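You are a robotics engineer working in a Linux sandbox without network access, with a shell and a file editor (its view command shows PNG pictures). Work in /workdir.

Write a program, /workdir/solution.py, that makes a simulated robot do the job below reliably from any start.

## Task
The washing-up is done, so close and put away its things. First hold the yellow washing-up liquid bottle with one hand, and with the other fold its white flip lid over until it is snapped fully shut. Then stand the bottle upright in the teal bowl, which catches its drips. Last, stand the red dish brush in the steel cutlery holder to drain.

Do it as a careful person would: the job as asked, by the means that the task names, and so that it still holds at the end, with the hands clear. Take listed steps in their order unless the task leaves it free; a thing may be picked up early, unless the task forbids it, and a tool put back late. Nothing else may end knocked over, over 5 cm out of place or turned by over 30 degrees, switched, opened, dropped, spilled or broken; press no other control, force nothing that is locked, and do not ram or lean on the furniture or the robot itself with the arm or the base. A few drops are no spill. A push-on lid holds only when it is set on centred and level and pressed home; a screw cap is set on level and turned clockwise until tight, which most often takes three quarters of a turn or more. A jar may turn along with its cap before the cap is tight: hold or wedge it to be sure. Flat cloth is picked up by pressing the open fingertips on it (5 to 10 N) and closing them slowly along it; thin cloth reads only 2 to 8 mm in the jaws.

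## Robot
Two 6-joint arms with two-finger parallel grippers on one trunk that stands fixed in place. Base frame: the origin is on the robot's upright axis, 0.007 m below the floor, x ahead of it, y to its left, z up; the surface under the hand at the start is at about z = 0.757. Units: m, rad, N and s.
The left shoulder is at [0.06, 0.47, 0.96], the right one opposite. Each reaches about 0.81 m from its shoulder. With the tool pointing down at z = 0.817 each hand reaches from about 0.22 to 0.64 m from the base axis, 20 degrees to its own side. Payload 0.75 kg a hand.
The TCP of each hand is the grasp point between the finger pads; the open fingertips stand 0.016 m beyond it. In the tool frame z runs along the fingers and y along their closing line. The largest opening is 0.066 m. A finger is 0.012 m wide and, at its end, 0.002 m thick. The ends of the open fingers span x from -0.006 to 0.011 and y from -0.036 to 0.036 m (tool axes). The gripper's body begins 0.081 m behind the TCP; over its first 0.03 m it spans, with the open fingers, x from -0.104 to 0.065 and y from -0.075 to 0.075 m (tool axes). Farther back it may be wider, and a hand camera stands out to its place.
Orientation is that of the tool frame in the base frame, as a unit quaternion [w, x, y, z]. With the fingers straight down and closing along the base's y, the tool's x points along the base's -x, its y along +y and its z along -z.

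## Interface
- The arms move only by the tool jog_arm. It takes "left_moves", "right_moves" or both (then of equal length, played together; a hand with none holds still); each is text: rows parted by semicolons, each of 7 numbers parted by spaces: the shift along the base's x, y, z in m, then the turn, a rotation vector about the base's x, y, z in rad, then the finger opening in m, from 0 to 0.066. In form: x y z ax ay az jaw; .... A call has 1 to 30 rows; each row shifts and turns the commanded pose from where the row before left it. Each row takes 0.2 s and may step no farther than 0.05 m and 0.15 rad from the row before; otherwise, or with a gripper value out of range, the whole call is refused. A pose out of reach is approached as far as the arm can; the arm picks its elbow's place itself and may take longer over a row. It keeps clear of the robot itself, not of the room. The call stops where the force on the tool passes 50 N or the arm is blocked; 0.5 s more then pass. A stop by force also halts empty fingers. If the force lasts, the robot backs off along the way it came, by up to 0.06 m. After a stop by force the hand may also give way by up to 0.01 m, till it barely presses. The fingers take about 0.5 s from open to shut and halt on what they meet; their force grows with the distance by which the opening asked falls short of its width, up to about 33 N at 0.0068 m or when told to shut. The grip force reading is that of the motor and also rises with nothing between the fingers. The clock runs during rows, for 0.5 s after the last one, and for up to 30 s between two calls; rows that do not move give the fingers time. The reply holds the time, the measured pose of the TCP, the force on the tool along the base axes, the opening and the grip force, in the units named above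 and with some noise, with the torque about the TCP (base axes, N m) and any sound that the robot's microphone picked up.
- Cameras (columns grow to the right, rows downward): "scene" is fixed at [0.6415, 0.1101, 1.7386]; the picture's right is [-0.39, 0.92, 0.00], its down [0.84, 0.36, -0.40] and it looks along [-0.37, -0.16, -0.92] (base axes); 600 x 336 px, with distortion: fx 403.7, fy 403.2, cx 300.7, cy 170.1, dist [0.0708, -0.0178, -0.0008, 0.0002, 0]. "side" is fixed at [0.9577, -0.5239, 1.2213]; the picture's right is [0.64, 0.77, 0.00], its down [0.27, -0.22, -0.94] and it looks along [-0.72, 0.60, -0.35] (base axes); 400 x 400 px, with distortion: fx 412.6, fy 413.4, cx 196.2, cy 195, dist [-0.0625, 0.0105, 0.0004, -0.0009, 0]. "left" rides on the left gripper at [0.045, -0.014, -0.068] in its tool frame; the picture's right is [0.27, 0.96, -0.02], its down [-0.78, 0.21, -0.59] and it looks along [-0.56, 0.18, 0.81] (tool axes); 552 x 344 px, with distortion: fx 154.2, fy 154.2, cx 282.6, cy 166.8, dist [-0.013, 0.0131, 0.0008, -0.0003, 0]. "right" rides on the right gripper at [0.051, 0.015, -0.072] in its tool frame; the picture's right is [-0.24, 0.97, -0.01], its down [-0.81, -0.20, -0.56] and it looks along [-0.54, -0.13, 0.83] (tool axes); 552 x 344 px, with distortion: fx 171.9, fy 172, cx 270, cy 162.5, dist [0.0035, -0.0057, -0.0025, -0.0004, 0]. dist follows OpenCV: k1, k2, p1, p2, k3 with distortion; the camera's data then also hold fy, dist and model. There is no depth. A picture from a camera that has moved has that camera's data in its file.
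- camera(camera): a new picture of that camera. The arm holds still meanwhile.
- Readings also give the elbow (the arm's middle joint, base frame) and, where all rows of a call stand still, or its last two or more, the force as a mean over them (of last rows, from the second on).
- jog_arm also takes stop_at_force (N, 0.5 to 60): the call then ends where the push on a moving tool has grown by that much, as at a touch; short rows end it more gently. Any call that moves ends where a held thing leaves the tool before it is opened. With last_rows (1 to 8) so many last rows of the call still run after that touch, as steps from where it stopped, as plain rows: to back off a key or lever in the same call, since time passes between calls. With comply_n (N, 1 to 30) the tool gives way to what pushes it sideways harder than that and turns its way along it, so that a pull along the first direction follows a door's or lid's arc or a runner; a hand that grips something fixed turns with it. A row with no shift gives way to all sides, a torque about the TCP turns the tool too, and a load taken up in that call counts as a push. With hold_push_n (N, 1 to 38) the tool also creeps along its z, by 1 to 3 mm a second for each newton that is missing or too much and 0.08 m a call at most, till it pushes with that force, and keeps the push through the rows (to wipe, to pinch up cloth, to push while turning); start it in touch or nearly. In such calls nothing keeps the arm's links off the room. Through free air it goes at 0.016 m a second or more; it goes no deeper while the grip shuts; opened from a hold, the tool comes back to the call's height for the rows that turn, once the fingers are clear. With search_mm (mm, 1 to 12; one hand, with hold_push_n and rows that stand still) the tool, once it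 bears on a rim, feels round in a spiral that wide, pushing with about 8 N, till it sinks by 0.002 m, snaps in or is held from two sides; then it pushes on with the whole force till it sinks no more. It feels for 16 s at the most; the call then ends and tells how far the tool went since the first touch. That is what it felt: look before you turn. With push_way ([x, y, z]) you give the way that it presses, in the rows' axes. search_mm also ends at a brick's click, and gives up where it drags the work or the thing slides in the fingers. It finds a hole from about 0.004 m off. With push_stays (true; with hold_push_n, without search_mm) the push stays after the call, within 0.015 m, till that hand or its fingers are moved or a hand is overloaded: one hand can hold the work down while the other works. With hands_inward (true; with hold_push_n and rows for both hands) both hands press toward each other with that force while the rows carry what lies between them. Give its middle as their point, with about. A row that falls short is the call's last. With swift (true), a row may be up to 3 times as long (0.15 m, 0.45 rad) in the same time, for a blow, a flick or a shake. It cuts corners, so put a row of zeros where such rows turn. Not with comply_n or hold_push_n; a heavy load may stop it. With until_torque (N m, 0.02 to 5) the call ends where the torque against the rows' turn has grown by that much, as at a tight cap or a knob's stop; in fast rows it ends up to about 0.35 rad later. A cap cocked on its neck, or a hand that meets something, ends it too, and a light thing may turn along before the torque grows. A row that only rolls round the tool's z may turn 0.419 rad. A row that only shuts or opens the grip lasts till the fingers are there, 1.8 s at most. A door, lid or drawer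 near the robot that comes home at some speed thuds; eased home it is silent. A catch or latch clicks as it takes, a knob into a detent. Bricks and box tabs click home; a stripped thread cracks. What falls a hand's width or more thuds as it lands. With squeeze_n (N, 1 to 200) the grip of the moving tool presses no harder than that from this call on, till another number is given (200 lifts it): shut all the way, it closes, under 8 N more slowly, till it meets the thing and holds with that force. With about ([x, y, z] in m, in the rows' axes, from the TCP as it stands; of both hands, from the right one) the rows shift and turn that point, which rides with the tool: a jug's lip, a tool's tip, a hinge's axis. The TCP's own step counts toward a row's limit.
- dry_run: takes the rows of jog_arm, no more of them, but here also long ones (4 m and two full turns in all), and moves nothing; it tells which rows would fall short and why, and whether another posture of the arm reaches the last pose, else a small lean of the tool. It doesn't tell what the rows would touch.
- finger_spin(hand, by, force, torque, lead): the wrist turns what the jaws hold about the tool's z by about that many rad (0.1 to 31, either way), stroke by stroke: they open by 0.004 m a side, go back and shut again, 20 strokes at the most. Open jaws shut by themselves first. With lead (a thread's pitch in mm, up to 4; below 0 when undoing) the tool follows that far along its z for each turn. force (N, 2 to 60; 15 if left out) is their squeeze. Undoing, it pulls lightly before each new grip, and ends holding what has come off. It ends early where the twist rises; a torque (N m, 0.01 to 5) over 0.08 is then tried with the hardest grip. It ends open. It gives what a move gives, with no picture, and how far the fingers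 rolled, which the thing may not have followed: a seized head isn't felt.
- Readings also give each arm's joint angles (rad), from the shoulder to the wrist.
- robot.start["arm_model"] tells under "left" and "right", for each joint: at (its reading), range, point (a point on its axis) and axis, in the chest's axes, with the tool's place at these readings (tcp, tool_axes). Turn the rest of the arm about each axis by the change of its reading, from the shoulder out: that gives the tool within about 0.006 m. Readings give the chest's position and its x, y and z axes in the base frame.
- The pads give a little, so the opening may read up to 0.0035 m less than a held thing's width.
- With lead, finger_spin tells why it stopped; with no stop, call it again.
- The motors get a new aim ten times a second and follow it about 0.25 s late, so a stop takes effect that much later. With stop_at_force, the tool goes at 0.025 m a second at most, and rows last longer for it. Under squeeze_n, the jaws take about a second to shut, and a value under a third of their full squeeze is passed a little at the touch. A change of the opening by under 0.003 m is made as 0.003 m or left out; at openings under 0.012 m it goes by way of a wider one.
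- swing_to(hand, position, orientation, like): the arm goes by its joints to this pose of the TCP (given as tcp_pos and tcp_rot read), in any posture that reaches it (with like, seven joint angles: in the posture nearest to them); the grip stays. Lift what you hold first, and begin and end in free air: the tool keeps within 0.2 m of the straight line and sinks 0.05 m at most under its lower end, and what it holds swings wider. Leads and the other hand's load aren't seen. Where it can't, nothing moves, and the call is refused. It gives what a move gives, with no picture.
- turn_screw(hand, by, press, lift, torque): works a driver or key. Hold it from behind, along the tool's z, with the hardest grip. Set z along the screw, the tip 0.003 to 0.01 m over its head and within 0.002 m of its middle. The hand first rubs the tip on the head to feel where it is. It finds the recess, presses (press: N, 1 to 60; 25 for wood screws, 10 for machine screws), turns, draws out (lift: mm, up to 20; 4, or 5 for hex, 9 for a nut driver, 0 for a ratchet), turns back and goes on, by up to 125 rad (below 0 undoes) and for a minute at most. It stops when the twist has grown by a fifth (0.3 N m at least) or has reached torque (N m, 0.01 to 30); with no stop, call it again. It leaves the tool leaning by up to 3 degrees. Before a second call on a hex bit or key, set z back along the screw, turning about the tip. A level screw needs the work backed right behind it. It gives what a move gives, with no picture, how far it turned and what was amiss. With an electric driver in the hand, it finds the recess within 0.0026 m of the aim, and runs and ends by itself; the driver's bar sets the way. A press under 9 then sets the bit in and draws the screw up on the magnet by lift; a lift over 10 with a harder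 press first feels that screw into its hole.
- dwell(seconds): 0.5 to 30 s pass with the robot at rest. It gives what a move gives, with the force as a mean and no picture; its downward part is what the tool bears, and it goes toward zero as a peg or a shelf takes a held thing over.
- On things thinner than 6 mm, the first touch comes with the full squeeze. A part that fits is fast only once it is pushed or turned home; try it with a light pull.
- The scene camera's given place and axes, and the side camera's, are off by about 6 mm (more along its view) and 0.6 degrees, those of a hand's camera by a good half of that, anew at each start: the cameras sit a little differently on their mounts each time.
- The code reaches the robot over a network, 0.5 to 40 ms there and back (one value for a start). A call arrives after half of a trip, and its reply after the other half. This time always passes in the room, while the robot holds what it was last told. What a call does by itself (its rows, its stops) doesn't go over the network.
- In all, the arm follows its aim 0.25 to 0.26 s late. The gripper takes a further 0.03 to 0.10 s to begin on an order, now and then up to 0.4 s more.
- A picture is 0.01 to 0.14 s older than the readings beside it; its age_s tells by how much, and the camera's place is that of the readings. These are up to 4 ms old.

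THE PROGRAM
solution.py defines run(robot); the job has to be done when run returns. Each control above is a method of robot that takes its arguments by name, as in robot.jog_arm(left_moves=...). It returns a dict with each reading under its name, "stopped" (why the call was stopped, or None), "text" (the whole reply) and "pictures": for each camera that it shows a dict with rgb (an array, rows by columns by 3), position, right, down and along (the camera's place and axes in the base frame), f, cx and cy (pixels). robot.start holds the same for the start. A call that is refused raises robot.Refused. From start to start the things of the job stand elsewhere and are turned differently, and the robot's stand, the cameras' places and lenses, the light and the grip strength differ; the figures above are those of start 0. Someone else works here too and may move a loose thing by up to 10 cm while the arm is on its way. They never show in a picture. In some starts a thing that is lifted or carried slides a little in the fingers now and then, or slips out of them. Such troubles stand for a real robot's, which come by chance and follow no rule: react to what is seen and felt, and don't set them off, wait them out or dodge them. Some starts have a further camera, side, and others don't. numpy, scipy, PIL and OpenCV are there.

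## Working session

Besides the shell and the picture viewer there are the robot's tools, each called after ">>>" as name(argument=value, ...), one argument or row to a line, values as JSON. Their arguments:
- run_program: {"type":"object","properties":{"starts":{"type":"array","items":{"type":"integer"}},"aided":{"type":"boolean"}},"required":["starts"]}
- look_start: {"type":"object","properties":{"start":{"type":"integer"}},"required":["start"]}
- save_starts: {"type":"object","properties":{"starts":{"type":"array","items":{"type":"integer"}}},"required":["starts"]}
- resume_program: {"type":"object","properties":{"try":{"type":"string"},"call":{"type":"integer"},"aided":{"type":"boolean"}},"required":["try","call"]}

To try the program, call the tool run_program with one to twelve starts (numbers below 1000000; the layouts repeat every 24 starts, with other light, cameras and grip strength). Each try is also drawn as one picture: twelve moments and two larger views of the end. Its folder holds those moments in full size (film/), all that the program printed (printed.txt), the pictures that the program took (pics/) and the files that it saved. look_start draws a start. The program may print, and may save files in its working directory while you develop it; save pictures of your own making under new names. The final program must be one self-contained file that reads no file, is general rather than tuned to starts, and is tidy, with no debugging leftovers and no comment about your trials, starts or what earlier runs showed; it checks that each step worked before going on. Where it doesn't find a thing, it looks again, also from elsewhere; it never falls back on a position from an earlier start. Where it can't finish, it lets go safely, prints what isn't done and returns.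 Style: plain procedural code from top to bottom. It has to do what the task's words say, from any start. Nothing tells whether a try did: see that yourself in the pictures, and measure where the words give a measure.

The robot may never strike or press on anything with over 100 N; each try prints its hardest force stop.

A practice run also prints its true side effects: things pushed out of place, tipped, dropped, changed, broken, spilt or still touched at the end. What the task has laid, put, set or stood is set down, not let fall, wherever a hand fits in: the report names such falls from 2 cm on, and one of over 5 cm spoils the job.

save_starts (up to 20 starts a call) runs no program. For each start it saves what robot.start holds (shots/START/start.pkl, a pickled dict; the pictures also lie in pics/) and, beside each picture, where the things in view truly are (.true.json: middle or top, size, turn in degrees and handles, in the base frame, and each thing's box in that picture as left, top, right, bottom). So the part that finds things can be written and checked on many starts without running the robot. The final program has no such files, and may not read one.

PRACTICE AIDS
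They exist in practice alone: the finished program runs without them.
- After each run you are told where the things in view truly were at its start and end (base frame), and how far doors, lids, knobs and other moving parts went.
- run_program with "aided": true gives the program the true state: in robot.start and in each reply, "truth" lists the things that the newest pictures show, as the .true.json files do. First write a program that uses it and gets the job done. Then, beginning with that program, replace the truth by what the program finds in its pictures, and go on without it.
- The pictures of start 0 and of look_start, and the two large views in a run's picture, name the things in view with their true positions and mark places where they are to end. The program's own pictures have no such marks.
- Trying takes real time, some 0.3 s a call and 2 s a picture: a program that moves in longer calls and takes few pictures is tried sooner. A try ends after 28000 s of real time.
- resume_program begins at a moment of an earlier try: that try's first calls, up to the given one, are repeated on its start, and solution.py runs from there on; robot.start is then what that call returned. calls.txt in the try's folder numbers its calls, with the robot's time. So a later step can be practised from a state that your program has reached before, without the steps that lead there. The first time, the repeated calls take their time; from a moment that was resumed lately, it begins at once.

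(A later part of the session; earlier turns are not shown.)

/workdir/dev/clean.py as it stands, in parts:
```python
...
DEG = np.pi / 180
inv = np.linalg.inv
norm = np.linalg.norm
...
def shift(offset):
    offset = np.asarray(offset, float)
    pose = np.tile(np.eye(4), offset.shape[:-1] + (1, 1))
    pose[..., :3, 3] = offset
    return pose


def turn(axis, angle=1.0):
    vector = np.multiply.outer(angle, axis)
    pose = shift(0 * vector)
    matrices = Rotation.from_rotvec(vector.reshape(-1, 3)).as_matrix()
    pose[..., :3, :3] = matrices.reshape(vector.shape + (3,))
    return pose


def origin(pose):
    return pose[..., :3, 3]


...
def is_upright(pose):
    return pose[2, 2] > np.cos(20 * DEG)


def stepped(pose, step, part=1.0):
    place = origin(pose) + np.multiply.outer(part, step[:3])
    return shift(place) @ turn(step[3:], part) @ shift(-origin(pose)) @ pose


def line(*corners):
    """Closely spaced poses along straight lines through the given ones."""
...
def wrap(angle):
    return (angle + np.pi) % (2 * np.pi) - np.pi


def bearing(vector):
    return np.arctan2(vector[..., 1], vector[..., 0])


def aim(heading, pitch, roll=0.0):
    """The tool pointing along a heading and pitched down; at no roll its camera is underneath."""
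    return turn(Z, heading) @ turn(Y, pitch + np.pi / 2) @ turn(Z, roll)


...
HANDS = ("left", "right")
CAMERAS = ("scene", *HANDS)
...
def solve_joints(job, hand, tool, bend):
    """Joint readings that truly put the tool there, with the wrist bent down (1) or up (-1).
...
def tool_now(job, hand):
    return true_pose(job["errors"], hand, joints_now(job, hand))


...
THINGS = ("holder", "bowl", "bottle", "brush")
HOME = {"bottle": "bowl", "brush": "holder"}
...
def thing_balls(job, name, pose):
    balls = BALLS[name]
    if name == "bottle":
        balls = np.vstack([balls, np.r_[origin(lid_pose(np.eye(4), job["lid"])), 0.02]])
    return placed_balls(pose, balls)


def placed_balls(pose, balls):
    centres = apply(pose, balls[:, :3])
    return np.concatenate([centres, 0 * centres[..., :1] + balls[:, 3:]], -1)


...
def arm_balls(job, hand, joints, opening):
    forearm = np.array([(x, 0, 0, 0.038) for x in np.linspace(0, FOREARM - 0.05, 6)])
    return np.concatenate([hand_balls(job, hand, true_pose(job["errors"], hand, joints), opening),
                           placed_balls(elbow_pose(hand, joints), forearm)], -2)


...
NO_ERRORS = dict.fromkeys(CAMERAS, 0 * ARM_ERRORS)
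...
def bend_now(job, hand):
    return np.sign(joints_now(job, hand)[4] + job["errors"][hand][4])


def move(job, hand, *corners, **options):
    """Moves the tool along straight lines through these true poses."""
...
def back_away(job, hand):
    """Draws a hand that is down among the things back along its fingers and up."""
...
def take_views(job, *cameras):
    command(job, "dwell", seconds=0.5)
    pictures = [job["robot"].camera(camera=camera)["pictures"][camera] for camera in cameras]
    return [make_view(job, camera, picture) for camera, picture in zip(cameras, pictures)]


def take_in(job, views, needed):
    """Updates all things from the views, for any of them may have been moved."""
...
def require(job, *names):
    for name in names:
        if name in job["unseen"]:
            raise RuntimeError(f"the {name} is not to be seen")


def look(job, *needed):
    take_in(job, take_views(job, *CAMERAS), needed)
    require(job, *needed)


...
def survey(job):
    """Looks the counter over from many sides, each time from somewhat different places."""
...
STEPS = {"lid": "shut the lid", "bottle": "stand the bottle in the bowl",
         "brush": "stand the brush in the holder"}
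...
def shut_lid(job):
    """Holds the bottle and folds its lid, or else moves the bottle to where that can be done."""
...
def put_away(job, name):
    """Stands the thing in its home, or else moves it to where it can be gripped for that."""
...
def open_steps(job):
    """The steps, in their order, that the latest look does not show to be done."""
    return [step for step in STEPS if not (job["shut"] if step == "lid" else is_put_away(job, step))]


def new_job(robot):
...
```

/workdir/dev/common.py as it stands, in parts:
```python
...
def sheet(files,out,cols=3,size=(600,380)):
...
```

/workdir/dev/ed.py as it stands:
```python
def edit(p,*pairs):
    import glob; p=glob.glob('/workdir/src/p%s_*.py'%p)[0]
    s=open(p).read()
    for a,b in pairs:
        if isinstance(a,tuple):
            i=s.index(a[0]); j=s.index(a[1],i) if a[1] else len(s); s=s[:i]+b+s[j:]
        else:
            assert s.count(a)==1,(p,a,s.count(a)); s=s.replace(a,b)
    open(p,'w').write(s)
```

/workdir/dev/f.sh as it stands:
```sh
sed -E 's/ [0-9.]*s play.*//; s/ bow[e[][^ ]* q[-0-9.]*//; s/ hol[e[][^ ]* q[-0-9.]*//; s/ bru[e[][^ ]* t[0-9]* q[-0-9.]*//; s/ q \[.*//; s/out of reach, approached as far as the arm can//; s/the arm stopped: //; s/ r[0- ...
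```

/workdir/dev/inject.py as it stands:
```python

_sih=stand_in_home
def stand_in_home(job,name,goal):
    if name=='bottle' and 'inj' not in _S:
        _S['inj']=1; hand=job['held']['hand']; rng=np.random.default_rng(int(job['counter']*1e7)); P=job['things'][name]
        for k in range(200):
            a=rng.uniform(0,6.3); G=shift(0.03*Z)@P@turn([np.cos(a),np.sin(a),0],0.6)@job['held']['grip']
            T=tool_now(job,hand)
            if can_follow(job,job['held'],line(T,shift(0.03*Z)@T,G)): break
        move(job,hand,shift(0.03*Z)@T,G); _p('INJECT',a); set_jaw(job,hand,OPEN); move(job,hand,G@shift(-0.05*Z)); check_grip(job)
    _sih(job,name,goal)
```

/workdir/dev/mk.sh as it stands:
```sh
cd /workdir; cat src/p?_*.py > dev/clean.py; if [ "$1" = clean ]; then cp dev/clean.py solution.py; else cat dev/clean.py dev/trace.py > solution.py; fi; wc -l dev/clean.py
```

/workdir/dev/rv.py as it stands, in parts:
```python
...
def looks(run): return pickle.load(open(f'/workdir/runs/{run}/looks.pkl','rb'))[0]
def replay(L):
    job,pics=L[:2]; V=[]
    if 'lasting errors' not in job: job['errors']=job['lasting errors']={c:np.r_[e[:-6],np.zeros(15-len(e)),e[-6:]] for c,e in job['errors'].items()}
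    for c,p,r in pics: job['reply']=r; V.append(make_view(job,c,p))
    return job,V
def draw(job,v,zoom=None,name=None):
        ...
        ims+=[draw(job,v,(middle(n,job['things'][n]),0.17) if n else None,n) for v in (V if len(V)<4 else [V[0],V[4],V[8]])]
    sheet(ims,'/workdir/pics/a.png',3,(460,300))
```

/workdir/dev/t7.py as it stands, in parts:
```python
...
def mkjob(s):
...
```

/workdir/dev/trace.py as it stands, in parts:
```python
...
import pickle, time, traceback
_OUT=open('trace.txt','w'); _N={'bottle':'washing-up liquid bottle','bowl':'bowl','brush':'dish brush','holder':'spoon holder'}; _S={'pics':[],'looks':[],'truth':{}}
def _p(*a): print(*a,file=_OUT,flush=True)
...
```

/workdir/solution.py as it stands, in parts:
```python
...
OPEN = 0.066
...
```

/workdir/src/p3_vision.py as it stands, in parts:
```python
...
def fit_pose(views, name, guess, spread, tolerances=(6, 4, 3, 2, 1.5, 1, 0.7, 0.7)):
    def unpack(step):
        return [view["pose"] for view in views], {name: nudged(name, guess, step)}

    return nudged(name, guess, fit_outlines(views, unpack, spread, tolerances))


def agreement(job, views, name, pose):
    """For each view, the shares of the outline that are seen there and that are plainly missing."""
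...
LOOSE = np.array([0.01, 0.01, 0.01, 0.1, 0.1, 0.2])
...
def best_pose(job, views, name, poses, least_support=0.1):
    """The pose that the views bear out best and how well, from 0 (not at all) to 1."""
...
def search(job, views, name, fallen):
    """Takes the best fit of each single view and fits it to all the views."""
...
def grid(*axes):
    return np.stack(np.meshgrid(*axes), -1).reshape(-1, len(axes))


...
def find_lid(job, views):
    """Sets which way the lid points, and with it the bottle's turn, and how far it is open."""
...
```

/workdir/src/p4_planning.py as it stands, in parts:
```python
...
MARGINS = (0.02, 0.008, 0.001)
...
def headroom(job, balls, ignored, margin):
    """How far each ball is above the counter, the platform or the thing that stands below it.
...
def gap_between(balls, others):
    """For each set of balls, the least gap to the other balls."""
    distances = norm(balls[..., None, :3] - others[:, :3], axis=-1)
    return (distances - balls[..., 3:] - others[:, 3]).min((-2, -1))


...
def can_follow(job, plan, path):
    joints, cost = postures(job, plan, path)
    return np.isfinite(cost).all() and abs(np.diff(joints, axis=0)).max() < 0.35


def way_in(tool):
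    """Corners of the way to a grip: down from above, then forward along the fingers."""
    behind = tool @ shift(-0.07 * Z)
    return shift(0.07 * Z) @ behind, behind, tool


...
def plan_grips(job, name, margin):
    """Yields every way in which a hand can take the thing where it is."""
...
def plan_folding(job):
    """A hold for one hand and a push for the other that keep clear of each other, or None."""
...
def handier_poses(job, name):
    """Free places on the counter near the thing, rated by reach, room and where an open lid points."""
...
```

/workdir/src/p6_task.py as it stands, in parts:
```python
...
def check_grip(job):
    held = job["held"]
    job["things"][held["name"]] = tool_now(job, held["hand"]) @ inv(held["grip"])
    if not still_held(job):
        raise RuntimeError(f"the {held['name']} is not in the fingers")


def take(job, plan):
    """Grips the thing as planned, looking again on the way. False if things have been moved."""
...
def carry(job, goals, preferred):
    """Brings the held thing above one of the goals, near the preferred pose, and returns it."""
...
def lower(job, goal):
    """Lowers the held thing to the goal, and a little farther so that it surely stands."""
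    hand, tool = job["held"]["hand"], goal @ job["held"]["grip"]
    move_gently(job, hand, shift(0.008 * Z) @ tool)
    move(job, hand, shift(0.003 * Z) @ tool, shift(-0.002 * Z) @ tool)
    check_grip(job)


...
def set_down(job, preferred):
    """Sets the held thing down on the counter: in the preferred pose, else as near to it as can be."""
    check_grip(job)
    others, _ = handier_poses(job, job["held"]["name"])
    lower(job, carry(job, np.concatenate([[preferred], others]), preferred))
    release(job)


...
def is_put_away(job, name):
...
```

```bash
cd /workdir/dev; python - <<'E'
from ed import edit
edit(2,("NECK = 0.15\n","NECK, CAP = 0.15, 0.17  # heights on the bottle\n"))
edit(4,('''    if name == "brush" or not is_upright(job["things"][name]):  # it may swing down in the fingers
''','''    if name == "brush":  # it may swing head down in the fingers
'''),
('''def grips(name):
    """Tool poses in the thing's own frame, each with how much less it is to be preferred."""
''','''def grips(name, pose):
    """Tool poses in the thing's own frame, each with how much less it is to be preferred."""
    if name == "bottle" and not is_upright(pose):
        end, tilt = grid([0, 180], range(-45, 46, 15)).T * DEG
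        on_cap = shift(origin(pose @ shift(CAP * Z))) @ aim(bearing(pose[:3, 2]) + end, np.pi / 2)
        return inv(pose) @ on_cap @ turn(Y, tilt) @ shift([-0.003, 0, 0.005]), 2 * abs(tilt)
'''),("poses, costs = grips(name)",'poses, costs = grips(name, job["things"][name])'),
('''def folding_way(''','''def plan_raising(job):
    """A grip on the fallen bottle's cap and the arc that raises it about its foot, or None.

    The tool keeps its direction, and the cap turns between the fingers.
    """
    bottle, parts = job["things"]["bottle"], np.linspace(0, 1, 15)
    axis = np.cross(bottle[:3, 2], Z)
    rising = stepped(bottle, np.r_[-0.015 * Z, axis / norm(axis) * np.arccos(bottle[2, 2])], parts)
    arc = origin(rising @ shift(CAP * Z))
    for margin in MARGINS:
        for plan in sorted(plan_grips(job, "bottle", margin), key=lambda plan: plan["cost"]):
            path = shift(arc - arc[0]) @ bottle @ plan["grip"]
            if can_follow(job, plan, path):
                return {**plan, "goal": rising[-1], "path": path}
    return None


def folding_way('''))
edit(5,(("def back_away","def stand_back"),'''def back_away(job, hand):
    """Draws a hand that is down among the things back along its fingers and up, as room allows."""
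    tool = tool_now(job, hand)
    rise = job["counter"] + 0.24 - origin(tool)[2]
    if rise < 0:
        return
    gaps = {name: gap_between(thing_balls(job, name, pose), placed_balls(tool, np.zeros((1, 4))))
            for name, pose in job["things"].items()}
    nearest = min(gaps, key=gaps.get, default=None)
    for back, up in ((0.07, rise), (0.07, 0.07), (0.04, rise), (0.07, 0), (0, rise), (0, 0.05)):
        corners = tool @ shift(-back * Z), shift(up * Z) @ tool @ shift(-back * Z)
        joints, possible = solve_joints(job, hand, line(tool, *corners), bend_now(job, hand))
        room = headroom(job, arm_balls(job, hand, joints, job["jaw"][hand]), nearest, -0.005)
        free = np.all(room > np.minimum(room[0], 0) - 0.005)
        if free and possible[2:].all() and abs(np.diff(joints, axis=0)).max() < 0.35:
            with suppress(RuntimeError):
                move(job, hand, *corners)
                return


'''),
('''    if "bottle" not in job["unseen"] and not job["shut"]:
        find_lid(job, views)
''','''    if "bottle" not in job["unseen"] and (len(views) > len(CAMERAS) or not job["shut"]):
        find_lid(job, views)
        job["shut"] &= job["lid"] < SHUT_ANGLE
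'''))
edit(2,("LID_RADIUS = 0.017\n","LID_RADIUS = 0.017\nSHUT_ANGLE = 17 * DEG  # the most that a shut lid seems to be open in the pictures\n"))
edit(6,('''def free_hands(job):''','''def raise_bottle(job):
    plan = plan_raising(job)
    if not plan:
        raise RuntimeError("no hand can take the fallen bottle where it is")
    if take(job, plan):
        move(job, plan["hand"], *plan["path"][1:])
        job["held"]["grip"] = inv(plan["goal"]) @ plan["path"][-1]
        check_grip(job)
        look(job, "bottle")
        set_down(job, shift((job["counter"] - origin(plan["goal"])[2]) * Z) @ plan["goal"])


def free_hands(job):'''),
('''    require(job, "bottle")
    plans = plan_folding(job) if is_upright(job["things"]["bottle"]) else None
''','''    require(job, "bottle")
    plans = plan_folding(job)
'''),
('looked_shut = job["lid"] < 15 * DEG','looked_shut = job["lid"] < SHUT_ANGLE'),('job["lid"] < 15 * DEG and','job["lid"] < SHUT_ANGLE and'),
('''            if steps[0] == "lid":
''','''            if "bottle" not in job["unseen"] and not is_upright(job["things"]["bottle"]):
                raise_bottle(job)
                unsure = True
            elif steps[0] == "lid":
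'''),
('''    others, _ = handier_poses(job, job["held"]["name"])
    lower(job, carry(job, np.concatenate([[preferred], others]), preferred))
''','''    name = job["held"]["name"]
    goals = np.concatenate([[preferred], handier_poses(job, name)[0]])
    free = headroom(job, thing_balls(job, name, goals), name, -0.005).min(1) > -0.015
    lower(job, carry(job, goals[free], preferred))
'''),('"""Stands, turns or shifts the thing','"""Turns or shifts the thing'))
E
sh mk.sh; cat > t25.py <<'E'
from rv import *
for a in sys.argv[1:]:
    run,i=a.split(':'); L=looks(run)[int(i)]; job,V=replay(L); take_in(job,V,THINGS); P=job['things']['bottle']; t=L[3]['washing-up liquid bottle']['centre']
    p=plan_raising(job); print(a,origin(P@shift(.09*Z))-t,P[:3,2],best_pose(job,V,'bottle',[P])[1],job['lid']/DEG,job['shut'],p and (p['hand'],p['margin'],p['cost']))
    if norm(origin(P@shift(.09*Z))-t)>.02:
        for P in search(job,V,'bottle',True): print(origin(P@shift(.09*Z))-t,P[:3,2],agreement(job,V,'bottle',P).sum(1))
        sheet([draw(job,v,(t,.17),'bottle') for v in (V[0],V[4],V[8])],'/workdir/pics/a.png',3,(400,260))
E
python t25.py 017_start34:8 017_start27:8 017_start31:8 017_start39:8
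```

```text
1333 dev/clean.py
017_start34:8 [-0.  0.  0.] [-0.96 -0.27 -0.02] 0.8674627957737142 40.0 False None
017_start27:8 [ 0.01 -0.    0.  ] [-0.86  0.51 -0.01] 0.9623322420717167 5.0 True ('left', 0.008, np.float64(0.549967628154736))
017_start31:8 [-0.06 -0.02  0.05] [-0.32  0.54  0.77] 0.5769327333230505 59.99999999999999 False None
[-0.  0.  0.] [ 0.5   0.87 -0.  ] [8.66 0.49]
[-0.  0.  0.] [ 0.5   0.87 -0.  ] [8.66 0.49]
[-0.  0.  0.] [ 0.5   0.87 -0.  ] [8.66 0.49]
[-0.  0.  0.] [ 0.5   0.87 -0.  ] [8.66 0.49]
[-0.  0.  0.] [ 0.5   0.87 -0.  ] [8.66 0.49]
[-0.  0.  0.] [ 0.5   0.87 -0.  ] [8.66 0.49]
[-0.05 -0.02  0.04] [-0.4   0.53  0.75] [4.76 2.72]
[-0.  0.  0.] [ 0.5   0.87 -0.  ] [8.66 0.49]
[-0.  0.  0.] [ 0.5   0.87 -0.  ] [8.66 0.49]
[-0.  0.  0.] [ 0.5   0.87 -0.  ] [8.66 0.49]
[-0.  0.  0.] [ 0.5   0.87 -0.  ] [8.66 0.49]
017_start39:8 [-0. -0.  0.] [-0.86 -0.51 -0.  ] 0.9846027494178015 5.0 True None
```

```bash
cd /workdir/dev; python - <<'E'
from ed import edit
edit(4,('"bottle": (OPEN, OPEN, OPEN)','"bottle": (OPEN, OPEN, 0.048)'))
edit(3,("[1] < 0.62 and needed","[1] < 0.7 and needed"))
E
sh mk.sh; python t25.py 017_start34:8 017_start31:8 017_start39:8; sed -i 's/0\],0.6)@job/0],0.5)@job/; s/if can_follow(job,job\[.held.\],line(T,shift(0.03\*Z)@T,G))/if can_follow(job,job["held"],line(T,shift(0.01*Z)@T,G,G@shift(-.05*Z)))/; s/0\.03\*Z/0.012*Z/g' inject.py; cat inject.py >> ../solution.py
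```

```text
1333 dev/clean.py
017_start34:8 [-0.  0.  0.] [-0.96 -0.27 -0.02] 0.8674627957737142 40.0 False None
017_start31:8 [-0.  0.  0.] [ 0.5   0.87 -0.  ] 0.9475626349243977 5.0 True None
017_start39:8 [-0. -0.  0.] [-0.86 -0.51 -0.  ] 0.9846027494178015 5.0 True None
```

>>> run_program(
  starts=[27,31,40,44],
  aided=true,
)

```text
start 27: the program ran to its end; ended at 390 s after 287 calls; force stops 0; side effects: none; picture: runs/018_start27/film.png
truly, at the start (base frame, m): washing-up liquid bottle middle [0.459, -0.002, 0.836], turned -123.0 degrees; flip lid middle [0.441, -0.031, 0.935], turned to 150.0 degrees (shut 0.0, open 150.0); bowl top [0.529, 0.246, 0.753], turned -138.0 degrees; dish brush middle [0.327, -0.003, 0.766], turned 102.0 degrees; spoon holder top [0.457, -0.167, 0.75], turned -179.0 degrees; steel spoon holder middle [0.457, -0.167, 0.804], turned -179.0 degrees; steel wok turner middle [0.469, -0.409, 0.847], turned -134.0 degrees
truly, at the end (base frame, m): washing-up liquid bottle middle [0.529, 0.241, 0.843]; flip lid middle [0.529, 0.241, 0.938], turned to 0.0 degrees (shut 0.0, open 150.0); dish brush middle [0.445, -0.138, 0.858], turned -72.0 degrees; spoon holder top [0.457, -0.168, 0.75], turned -180.0 degrees; steel wok turner middle [0.469, -0.409, 0.847], turned -134.0 degrees; blue tap lever middle [0.342, -0.642, 1.198], turned to 0.0 degrees (shut 0.0, open 90.0); big wash pot middle [0.403, -0.479, 0.809], turned -80.0 degrees; steel spoon holder middle [0.457, -0.168, 0.804], turned -180.0 degrees; teal bowl middle [0.529, 0.246, 0.783], turned -138.0 degrees
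truly, parts that move: flip lid turns from 0 (shut) to 150 (open) degrees: 150 at the start, 0 to 150 on the way, 0 at the end; blue tap lever turns from 0 (shut) to 90 (open) degrees: 0 at the start, 0 to 0 on the way, 0 at the end
Trouble: the bottle is not in the fingers
Done: shut the lid; stand the bottle in the bowl; stand the brush in the holder

start 31: the program ran to its end; ended at 715 s after 609 calls; force stops 0; side effects: dish soap tipped; dish soap was dropped, not set down; washing-up liquid bottle was let fall 6 cm into its place; picture: runs/018_start31/film.png
truly, at the start (base frame, m): washing-up liquid bottle middle [0.442, -0.026, 0.843], turned -133.0 degrees; flip lid middle [0.419, -0.051, 0.942], turned to 150.0 degrees (shut 0.0, open 150.0); bowl top [0.406, 0.213, 0.76], turned 72.0 degrees; dish brush middle [0.305, -0.04, 0.773], turned -84.0 degrees; spoon holder top [0.462, -0.223, 0.757], turned -4.0 degrees; steel spoon holder middle [0.462, -0.223, 0.811], turned -4.0 degrees; teal bowl middle [0.406, 0.213, 0.79], turned 72.0 degrees; flask cup middle [0.614, -0.306, 0.985], turned 19.0 degrees
truly, at the end (base frame, m): washing-up liquid bottle middle [0.547, 0.037, 0.778]; flip lid middle [0.633, 0.078, 0.777], turned to 0.0 degrees (shut 0.0, open 150.0); bowl top [0.406, 0.213, 0.76], turned 72.0 degrees; dish brush middle [0.305, -0.04, 0.773], turned -84.0 degrees; spoon holder top [0.462, -0.223, 0.757], turned -4.0 degrees; teal bowl middle [0.406, 0.213, 0.79], turned 72.0 degrees; steel spoon holder middle [0.462, -0.223, 0.811], turned -4.0 degrees; blue tap lever middle [0.394, -0.605, 1.205], turned to 0.0 degrees (shut 0.0, open 90.0); flask cup middle [0.614, -0.306, 0.985], turned 19.0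 degrees; big wash pot middle [0.474, -0.462, 0.816], turned -121.0 degrees
truly, parts that move: flip lid turns from 0 (shut) to 150 (open) degrees: 150 at the start, -0 to 150 on the way, 0 at the end; blue tap lever turns from 0 (shut) to 90 (open) degrees: 0 at the start, 0 to 0 on the way, 0 at the end
Trouble: the bottle is not in the fingers
Trouble: no hand can take the fallen bottle where it is
Trouble: no hand can take the fallen bottle where it is
Trouble: no hand can take the fallen bottle where it is
Trouble: no hand can take the fallen bottle where it is
Trouble: no hand can take the fallen bottle where it is
Trouble: no hand can take the fallen bottle where it is
Trouble: no hand can take the fallen bottle where it is
Trouble: no hand can take the fallen bottle where it is
Trouble: no hand can take the fallen bottle where it is
Trouble: no hand can take the fallen bottle where it is
Trouble: no hand can take the fallen bottle where it is
Trouble: no hand can take the fallen bottle where it is
Trouble: no hand can take the fallen bottle where it is
Trouble: no hand can take the fallen bottle where it is
Not done: stand the bottle in the bowl; stand the brush in the holder

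start 40: the program ran to its end; ended at 722 s after 609 calls; force stops 0; side effects: dish soap tipped; dish soap poured by the flow law (a stand-in: does not count); washing-up liquid bottle was let fall 4 cm into its place; picture: runs/018_start40/film.png
truly, at the start (base frame, m): washing-up liquid bottle middle [0.429, -0.046, 0.848], turned -129.0 degrees; flip lid middle [0.408, -0.072, 0.948], turned to 147.0 degrees (shut 0.0, open 150.0); bowl top [0.441, 0.29, 0.765], turned 12.0 degrees; dish brush middle [0.334, -0.199, 0.778], turned 89.0 degrees; spoon holder top [0.441, -0.191, 0.762], turned 131.0 degrees; steel spoon holder middle [0.441, -0.191, 0.816], turned 131.0 degrees; teal bowl middle [0.441, 0.29, 0.796], turned 12.0 degrees
truly, at the end (base frame, m): washing-up liquid bottle middle [0.336, 0.048, 0.783]; flip lid middle [0.239, 0.091, 0.789], turned to 43.6 degrees (shut 0.0, open 150.0); bowl top [0.441, 0.29, 0.765], turned 12.0 degrees; dish brush middle [0.334, -0.199, 0.778], turned 89.0 degrees; spoon holder top [0.441, -0.191, 0.762], turned 131.0 degrees; teal bowl middle [0.441, 0.29, 0.796], turned 12.0 degrees; steel spoon holder middle [0.441, -0.191, 0.816], turned 131.0 degrees
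truly, parts that move: flip lid turns from 0 (shut) to 150 (open) degrees: 147 at the start, 0 to 147 on the way, 43.6 at the end
Trouble: the bottle is not in the fingers
Trouble: no hand can take the fallen bottle where it is
Trouble: no hand can take the fallen bottle where it is
Trouble: no hand can take the fallen bottle where it is
Trouble: no hand can take the fallen bottle where it is
Trouble: no hand can take the fallen bottle where it is
Trouble: no hand can take the fallen bottle where it is
Trouble: no hand can take the fallen bottle where it is
Trouble: no hand can take the fallen bottle where it is
Trouble: no hand can take the fallen bottle where it is
Trouble: no hand can take the fallen bottle where it is
Trouble: no hand can take the fallen bottle where it is
Trouble: no hand can take the fallen bottle where it is
Trouble: no hand can take the fallen bottle where it is
Trouble: no hand can take the fallen bottle where it is
Not done: shut the lid; stand the bottle in the bowl; stand the brush in the holder

start 44: the program ran to its end; ended at 383 s after 286 calls; force stops 0; side effects: none; picture: runs/018_start44/film.png
truly, at the start (base frame, m): washing-up liquid bottle middle [0.389, -0.025, 0.849], turned 79.0 degrees; flip lid middle [0.395, 0.007, 0.951], turned to 138.9 degrees (shut 0.0, open 150.0); bowl top [0.574, 0.158, 0.766], turned 33.0 degrees; dish brush middle [0.29, -0.073, 0.779], turned -95.0 degrees; spoon holder top [0.496, -0.169, 0.763], turned -115.0 degrees; steel spoon holder middle [0.496, -0.169, 0.816], turned -115.0 degrees; flask cup middle [0.612, -0.386, 0.991], turned 19.0 degrees; teal bowl middle [0.574, 0.158, 0.796], turned 33.0 degrees
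truly, at the end (base frame, m): washing-up liquid bottle middle [0.573, 0.161, 0.856]; flip lid middle [0.573, 0.16, 0.951], turned to 0.0 degrees (shut 0.0, open 150.0); dish brush middle [0.468, -0.15, 0.871], turned -34.0 degrees; spoon holder top [0.495, -0.168, 0.763], turned -115.0 degrees; flask cup middle [0.612, -0.386, 0.991], turned 19.0 degrees; steel spoon holder middle [0.495, -0.168, 0.816], turned -115.0 degrees; steel wok turner middle [0.505, -0.522, 0.86], turned -156.0 degrees; big wash pot middle [0.417, -0.562, 0.822], turned -102.0 degrees; vacuum flask middle [0.612, -0.386, 0.885], turned 19.0 degrees
truly, parts that move: flip lid turns from 0 (shut) to 150 (open) degrees: 138.9 at the start, -0 to 138.9 on the way, 0 at the end; blue tap lever turns from 0 (shut) to 90 (open) degrees: 0 at the start, 0 to 0 on the way, 0 at the end
Trouble: the bottle is not in the fingers
Trouble: the bottle is not in the fingers
Done: shut the lid; stand the bottle in the bowl; stand the brush in the holder
```

```bash
cd /workdir/dev; python - <<'E'
from ed import edit
edit(4,(("        end, tilt = grid([0, 180], range(-45, 46, 15)).T * DEG",'    if name == "bottle":\n        heading'),
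'''        end, tilt, lean = grid([0, 180], range(-60, 61, 15), [-22, 0, 22]).T * DEG
        on_cap = shift(origin(pose @ shift(CAP * Z))) @ turn(Z, bearing(pose[:3, 2]))
        tools = on_cap @ turn(X, lean) @ aim(end, np.pi / 2 + tilt) @ shift([-0.003, 0, 0.002])
        return inv(pose) @ tools, 2 * abs(tilt) + 3 * abs(lean)
'''),
(("def plan_raising","def folding_way"),'''def plan_raising(job):
    """A grip on the fallen bottle's cap and the arc that raises it about its foot, or None.

    Where the arm's reach calls for it, the bottle spins and its cap pivots between the fingers.
    """
    bottle, parts = job["things"]["bottle"], np.linspace(0, 1, 25)
    axis = np.cross(bottle[:3, 2], Z)
    rising = stepped(bottle, np.r_[-0.015 * Z, axis / norm(axis) * np.arccos(bottle[2, 2])], parts)
    turns = sorted(grid(range(-135, 136, 45), range(-90, 91, 30)) * DEG, key=norm)
    for margin in MARGINS:
        plans = sorted(plan_grips(job, "bottle", margin), key=lambda plan: plan["cost"])
        for (spin, pivot), plan in product(turns, plans[:20]):
            path = rising @ turn(Z, spin * parts) @ plan["grip"] @ turn(Y, pivot * parts)
            if can_follow(job, plan, np.concatenate([path, line(*way_in(path[-1])[::-1])])):
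                return {**plan, "goal": rising[-1] @ turn(Z, spin), "path": path}
    return None


'''))
E
sh mk.sh; time python t25.py 017_start34:8 017_start27:8 017_start31:8 017_start39:8 018_start31:8 018_start40:8; grep -A400 INJECT ../runs/018_start44/trace.txt | grep -E 'LOOK|jaw . 0.0 ' | sh f.sh | head -12
```

```text
1335 dev/clean.py
017_start34:8 [-0.  0.  0.] [-0.96 -0.27 -0.02] 0.8674627957737142 40.0 False None
017_start27:8 [ 0.01 -0.    0.  ] [-0.86  0.51 -0.01] 0.9623322420717167 5.0 True ('left', 0.008, np.float64(2.012801016513233))
017_start31:8 [-0.  0.  0.] [ 0.5   0.87 -0.  ] 0.9475626349243977 5.0 True None
017_start39:8 [-0. -0.  0.] [-0.86 -0.51 -0.  ] 0.9846027494178015 5.0 True ('right', 0.001, np.float64(1.787831607011763))
018_start31:8 [-0.  0.  0.] [0.9  0.44 0.  ] 0.95379925297861 0.0 True None
018_start40:8 [ 0.01 -0.    0.  ] [-0.91  0.41 -0.03] 0.8518486386829696 45.0 False None
LOOK 8 178.1 bote[-1,0,3]y51 t89 q0.94 lid 5 (0 y105)
LOOK 9 188.9 bote[-1,1,3]y16 t89 q0.96 lid 5 (0 y105)
LOOK 10 197.8 bote[-1,1,2]y16 t89 q0.95 lid 5 (0 y105)
  jaw l 0.0 0.0248 10.1
LOOK 11 256.9 bote[-1,2,1]y105 t0 q0.90 lid 0 (0 y101)
LOOK 12 268.0 bote[0,2,0]y101 t0 q0.90 lid 0 (0 y101)
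LOOK 13 275.5 bote[-1,2,0]y100 t0 q0.98 lid 0 (0 y101)
  jaw l 0.0 0.0296 9.6
LOOK 14 293.8 bote[-1,2,-3]y115 t2 q0.91 lid 0 (0 y114)
LOOK 15 305.0 bote[-2,3,-4]y130 t1 q1.00 lid 0 (0 y117)
LOOK 16 318.0 bote[-2,2,0]y117 t0 q1.00 lid 0 (0 y116)
LOOK 17 326.3 bote[-2,2,0]y116 t0 q1.00 lid 0 (0 y116)
real	0m51.689s
user	0m53.703s
sys	0m2.838s
```

```bash
cd /workdir/dev; cat > t26.py <<'E'
from t7 import *
for s,x,y,h in ((7,.547,.037,26),(7,.569,.008,60),(16,.336,.048,156),(10,.365,-.058,196)):
    job=mkjob(s); job['shut']=True; job['lid']=0; n='bottle'
    P=job['things'][n]=shift([x,y,job['counter']+.025])@turn(Z,h*DEG)@turn(Y,np.pi/2)@shift(-.09*Z)
    T=P@grips(n,P)[0]; o=[]
    for hand,bend in product(HANDS,(1,-1)):
        j,ok=solve_joints(job,hand,T,bend); a=ok&(j[:,2]>.85)&(abs(j[:,4])>.22); b=a&((T[:,0,2]>.25)|(T[:,2,2]<-.6))
        hr=headroom(job,arm_balls(job,hand,j,.048),n,.001).min(1); o.append((int(ok.sum()),int(a.sum()),int(b.sum()),int((b&(hr>0)).sum())))
    print(s,o,[len(list(plan_grips(job,n,m))) for m in MARGINS],bool(plan_raising(job)))
E
python t26.py; grep -A7 'jaw l 0.0 0.0248' ../runs/018_start44/trace.txt | sh f.sh | head -4;  grep -A400 INJECT ../runs/018_start27/trace.txt | grep -A4 -m1 'jaw . 0.0 ' | sh f.sh
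```

```text
7 [(3, 0, 0, 0), (3, 0, 0, 0), (0, 0, 0, 0), (0, 0, 0, 0)] [0, 0, 0] False
7 [(0, 0, 0, 0), (0, 0, 0, 0), (0, 0, 0, 0), (0, 0, 0, 0)] [0, 0, 0] False
16 [(42, 39, 39, 9), (31, 29, 29, 3), (24, 16, 14, 2), (20, 14, 12, 2)] [5, 6, 10] False
10 [(21, 13, 13, 0), (17, 11, 11, 0), (39, 36, 36, 10), (29, 26, 26, 4)] [5, 6, 8] True
  jaw l 0.0 0.0248 10.1
  move 211.8 l 14 [389,10,938] e [1,-1,-5] F [-14,18,-4] o 0.0028
  jaw l 0.011 0.0108 0.1
  jaw l 0.066 0.066 0.1
  jaw l 0.0 0.031 8.1
  move 203.6 l 14 [257,135,906] e [-1,-3,3] F [-9,12,4] o 0.0277
LOOK 11 204.6 bote[6,2,-1]y-39 t4 q0.96 lid 10 (0 y-177)
  move 210.1 l 18 [249,140,1004] e [1,0,-8] F [10,-16,1] o 0.0267
  move 214.0 l 1 [249,140,923] e [-1,-1,3] F [2,-1,4] o 0.0277
```

```bash
cd /workdir/dev; python - <<'E'
from ed import edit
edit(4,("grid(range(-135, 136, 45), range(-90, 91, 30))","grid(range(-135, 136, 45), range(-120, 121, 30))"))
edit(6,(("def new_job","    for hand in HANDS:\n        camera"),'''def new_job(robot):
    job = {
        "robot": robot, "reply": robot.start, "lens": {},
        "jaw": dict.fromkeys(HANDS, OPEN), "lead": dict.fromkeys(HANDS, np.zeros(6)),
        "errors": NO_ERRORS, "lasting errors": NO_ERRORS, "calibrated": False, "surveys": 0,
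        "counter": 0.75, "things": {}, "unseen": THINGS, "held": None, "failed grips": [],
        "lid": 145 * DEG, "clicked": False, "shut": False,
    }
'''),
(("def run(robot):",None),'''def run(robot):
    job, troubles, unsure = new_job(robot), [], True
    for _ in range(20):
        try:
            if unsure:
                free_hands(job)
            take_in(job, survey(job) if unsure else take_views(job, *CAMERAS), THINGS)
            unsure = False
            steps = open_steps(job)
            if not steps:
                print("Done:", "; ".join(STEPS.values()))
                return
            if "bottle" not in job["unseen"] and not is_upright(job["things"]["bottle"]):
                raise_bottle(job)
                unsure = True  # its lid may have sprung open
            elif steps[0] == "lid":
                shut_lid(job)
            else:
                put_away(job, steps[0])
        except (RuntimeError, robot.Refused) as trouble:
            print("Trouble:", trouble)
            troubles.append(str(trouble))
            unsure = True
            if troubles.count(str(trouble)) > 4:
                break
    with suppress(RuntimeError, robot.Refused):
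        free_hands(job)
    print("Not done:", "; ".join(STEPS[step] for step in open_steps(job)) or "the last check")
'''))
E
sh mk.sh; awk 'length>100{print FILENAME":"FNR": "$0}' ../src/*.py | sed 's/..\/src\///'; python -m pyflakes clean.py 2>&1 | head; python -m pycodestyle --max-line-length=110 clean.py 2>&1 | head -5
```

```text
1339 dev/clean.py
p2_things.py:6:     return np.array([(a * np.cos(t), b * np.sin(t), z) for z, a, b in profile for t in angles]) / 1000
p3_vision.py:16:     likely = (abs(wrap((hue - own_hue) * DEG)) < 21 * DEG) & (saturation > 0.6 * vivid) & (tint > 20)
p3_vision.py:307:             poses += [fit_pose(views, name, pose, LOOSE) for pose in tools @ inv(job["held"]["grip"])]
p4_planning.py:201:     """Free places on the counter near the thing, rated by reach, room and where an open lid points."""
p5_moving.py:45:     """Moves slowly, so that a touch stays light, and makes up for what the soft joints fall short."""
p6_task.py:76:     """Sets the held thing down on the counter: in the preferred pose, else as near to it as can be."""
p6_task.py:216:     return [step for step in STEPS if not (job["shut"] if step == "lid" else is_put_away(job, step))]
python3.13: No module named pyflakes
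python3.13: No module named pycodestyle
```

```bash
cd /workdir/dev; python - <<'E'
from ed import edit
edit(2,('''    return np.array([(a * np.cos(t), b * np.sin(t), z) for z, a, b in profile for t in angles]) / 1000
''','''    points = [(a * np.cos(t), b * np.sin(t), z) for z, a, b in profile for t in angles]
    return np.array(points) / 1000
'''))
edit(3,('''    likely = (abs(wrap((hue - own_hue) * DEG)) < 21 * DEG) & (saturation > 0.6 * vivid) & (tint > 20)
''','''    off_hue = abs(wrap((hue - own_hue) * DEG))
    likely = (off_hue < 21 * DEG) & (saturation > 0.6 * vivid) & (tint > 20)
'''),
('''            tools = tool_now(job, job["held"]["hand"]) @ swings
            poses += [fit_pose(views, name, pose, LOOSE) for pose in tools @ inv(job["held"]["grip"])]
''','''            swung = tool_now(job, job["held"]["hand"]) @ swings @ inv(job["held"]["grip"])
            poses += [fit_pose(views, name, pose, LOOSE) for pose in swung]
'''))
edit(4,("Free places on the counter near the thing, rated by reach, room and where an open lid points.","Free places near the thing, rated by reach, room and where an open lid would point."))
edit(5,("Moves slowly, so that a touch stays light, and makes up for what the soft joints fall short.","Moves slowly, so that a touch stays light, and makes up for the give of the soft joints."))
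edit(6,("Sets the held thing down on the counter: in the preferred pose, else as near to it as can be.","Sets the held thing down on the counter, as near to the preferred pose as can be."),
('''    return [step for step in STEPS if not (job["shut"] if step == "lid" else is_put_away(job, step))]
''','''    done = {"lid": job["shut"], **{name: is_put_away(job, name) for name in HOME}}
    return [step for step in STEPS if not done[step]]
'''))
E
sh mk.sh; python -c "import clean"
```

```text
1342 dev/clean.py
```

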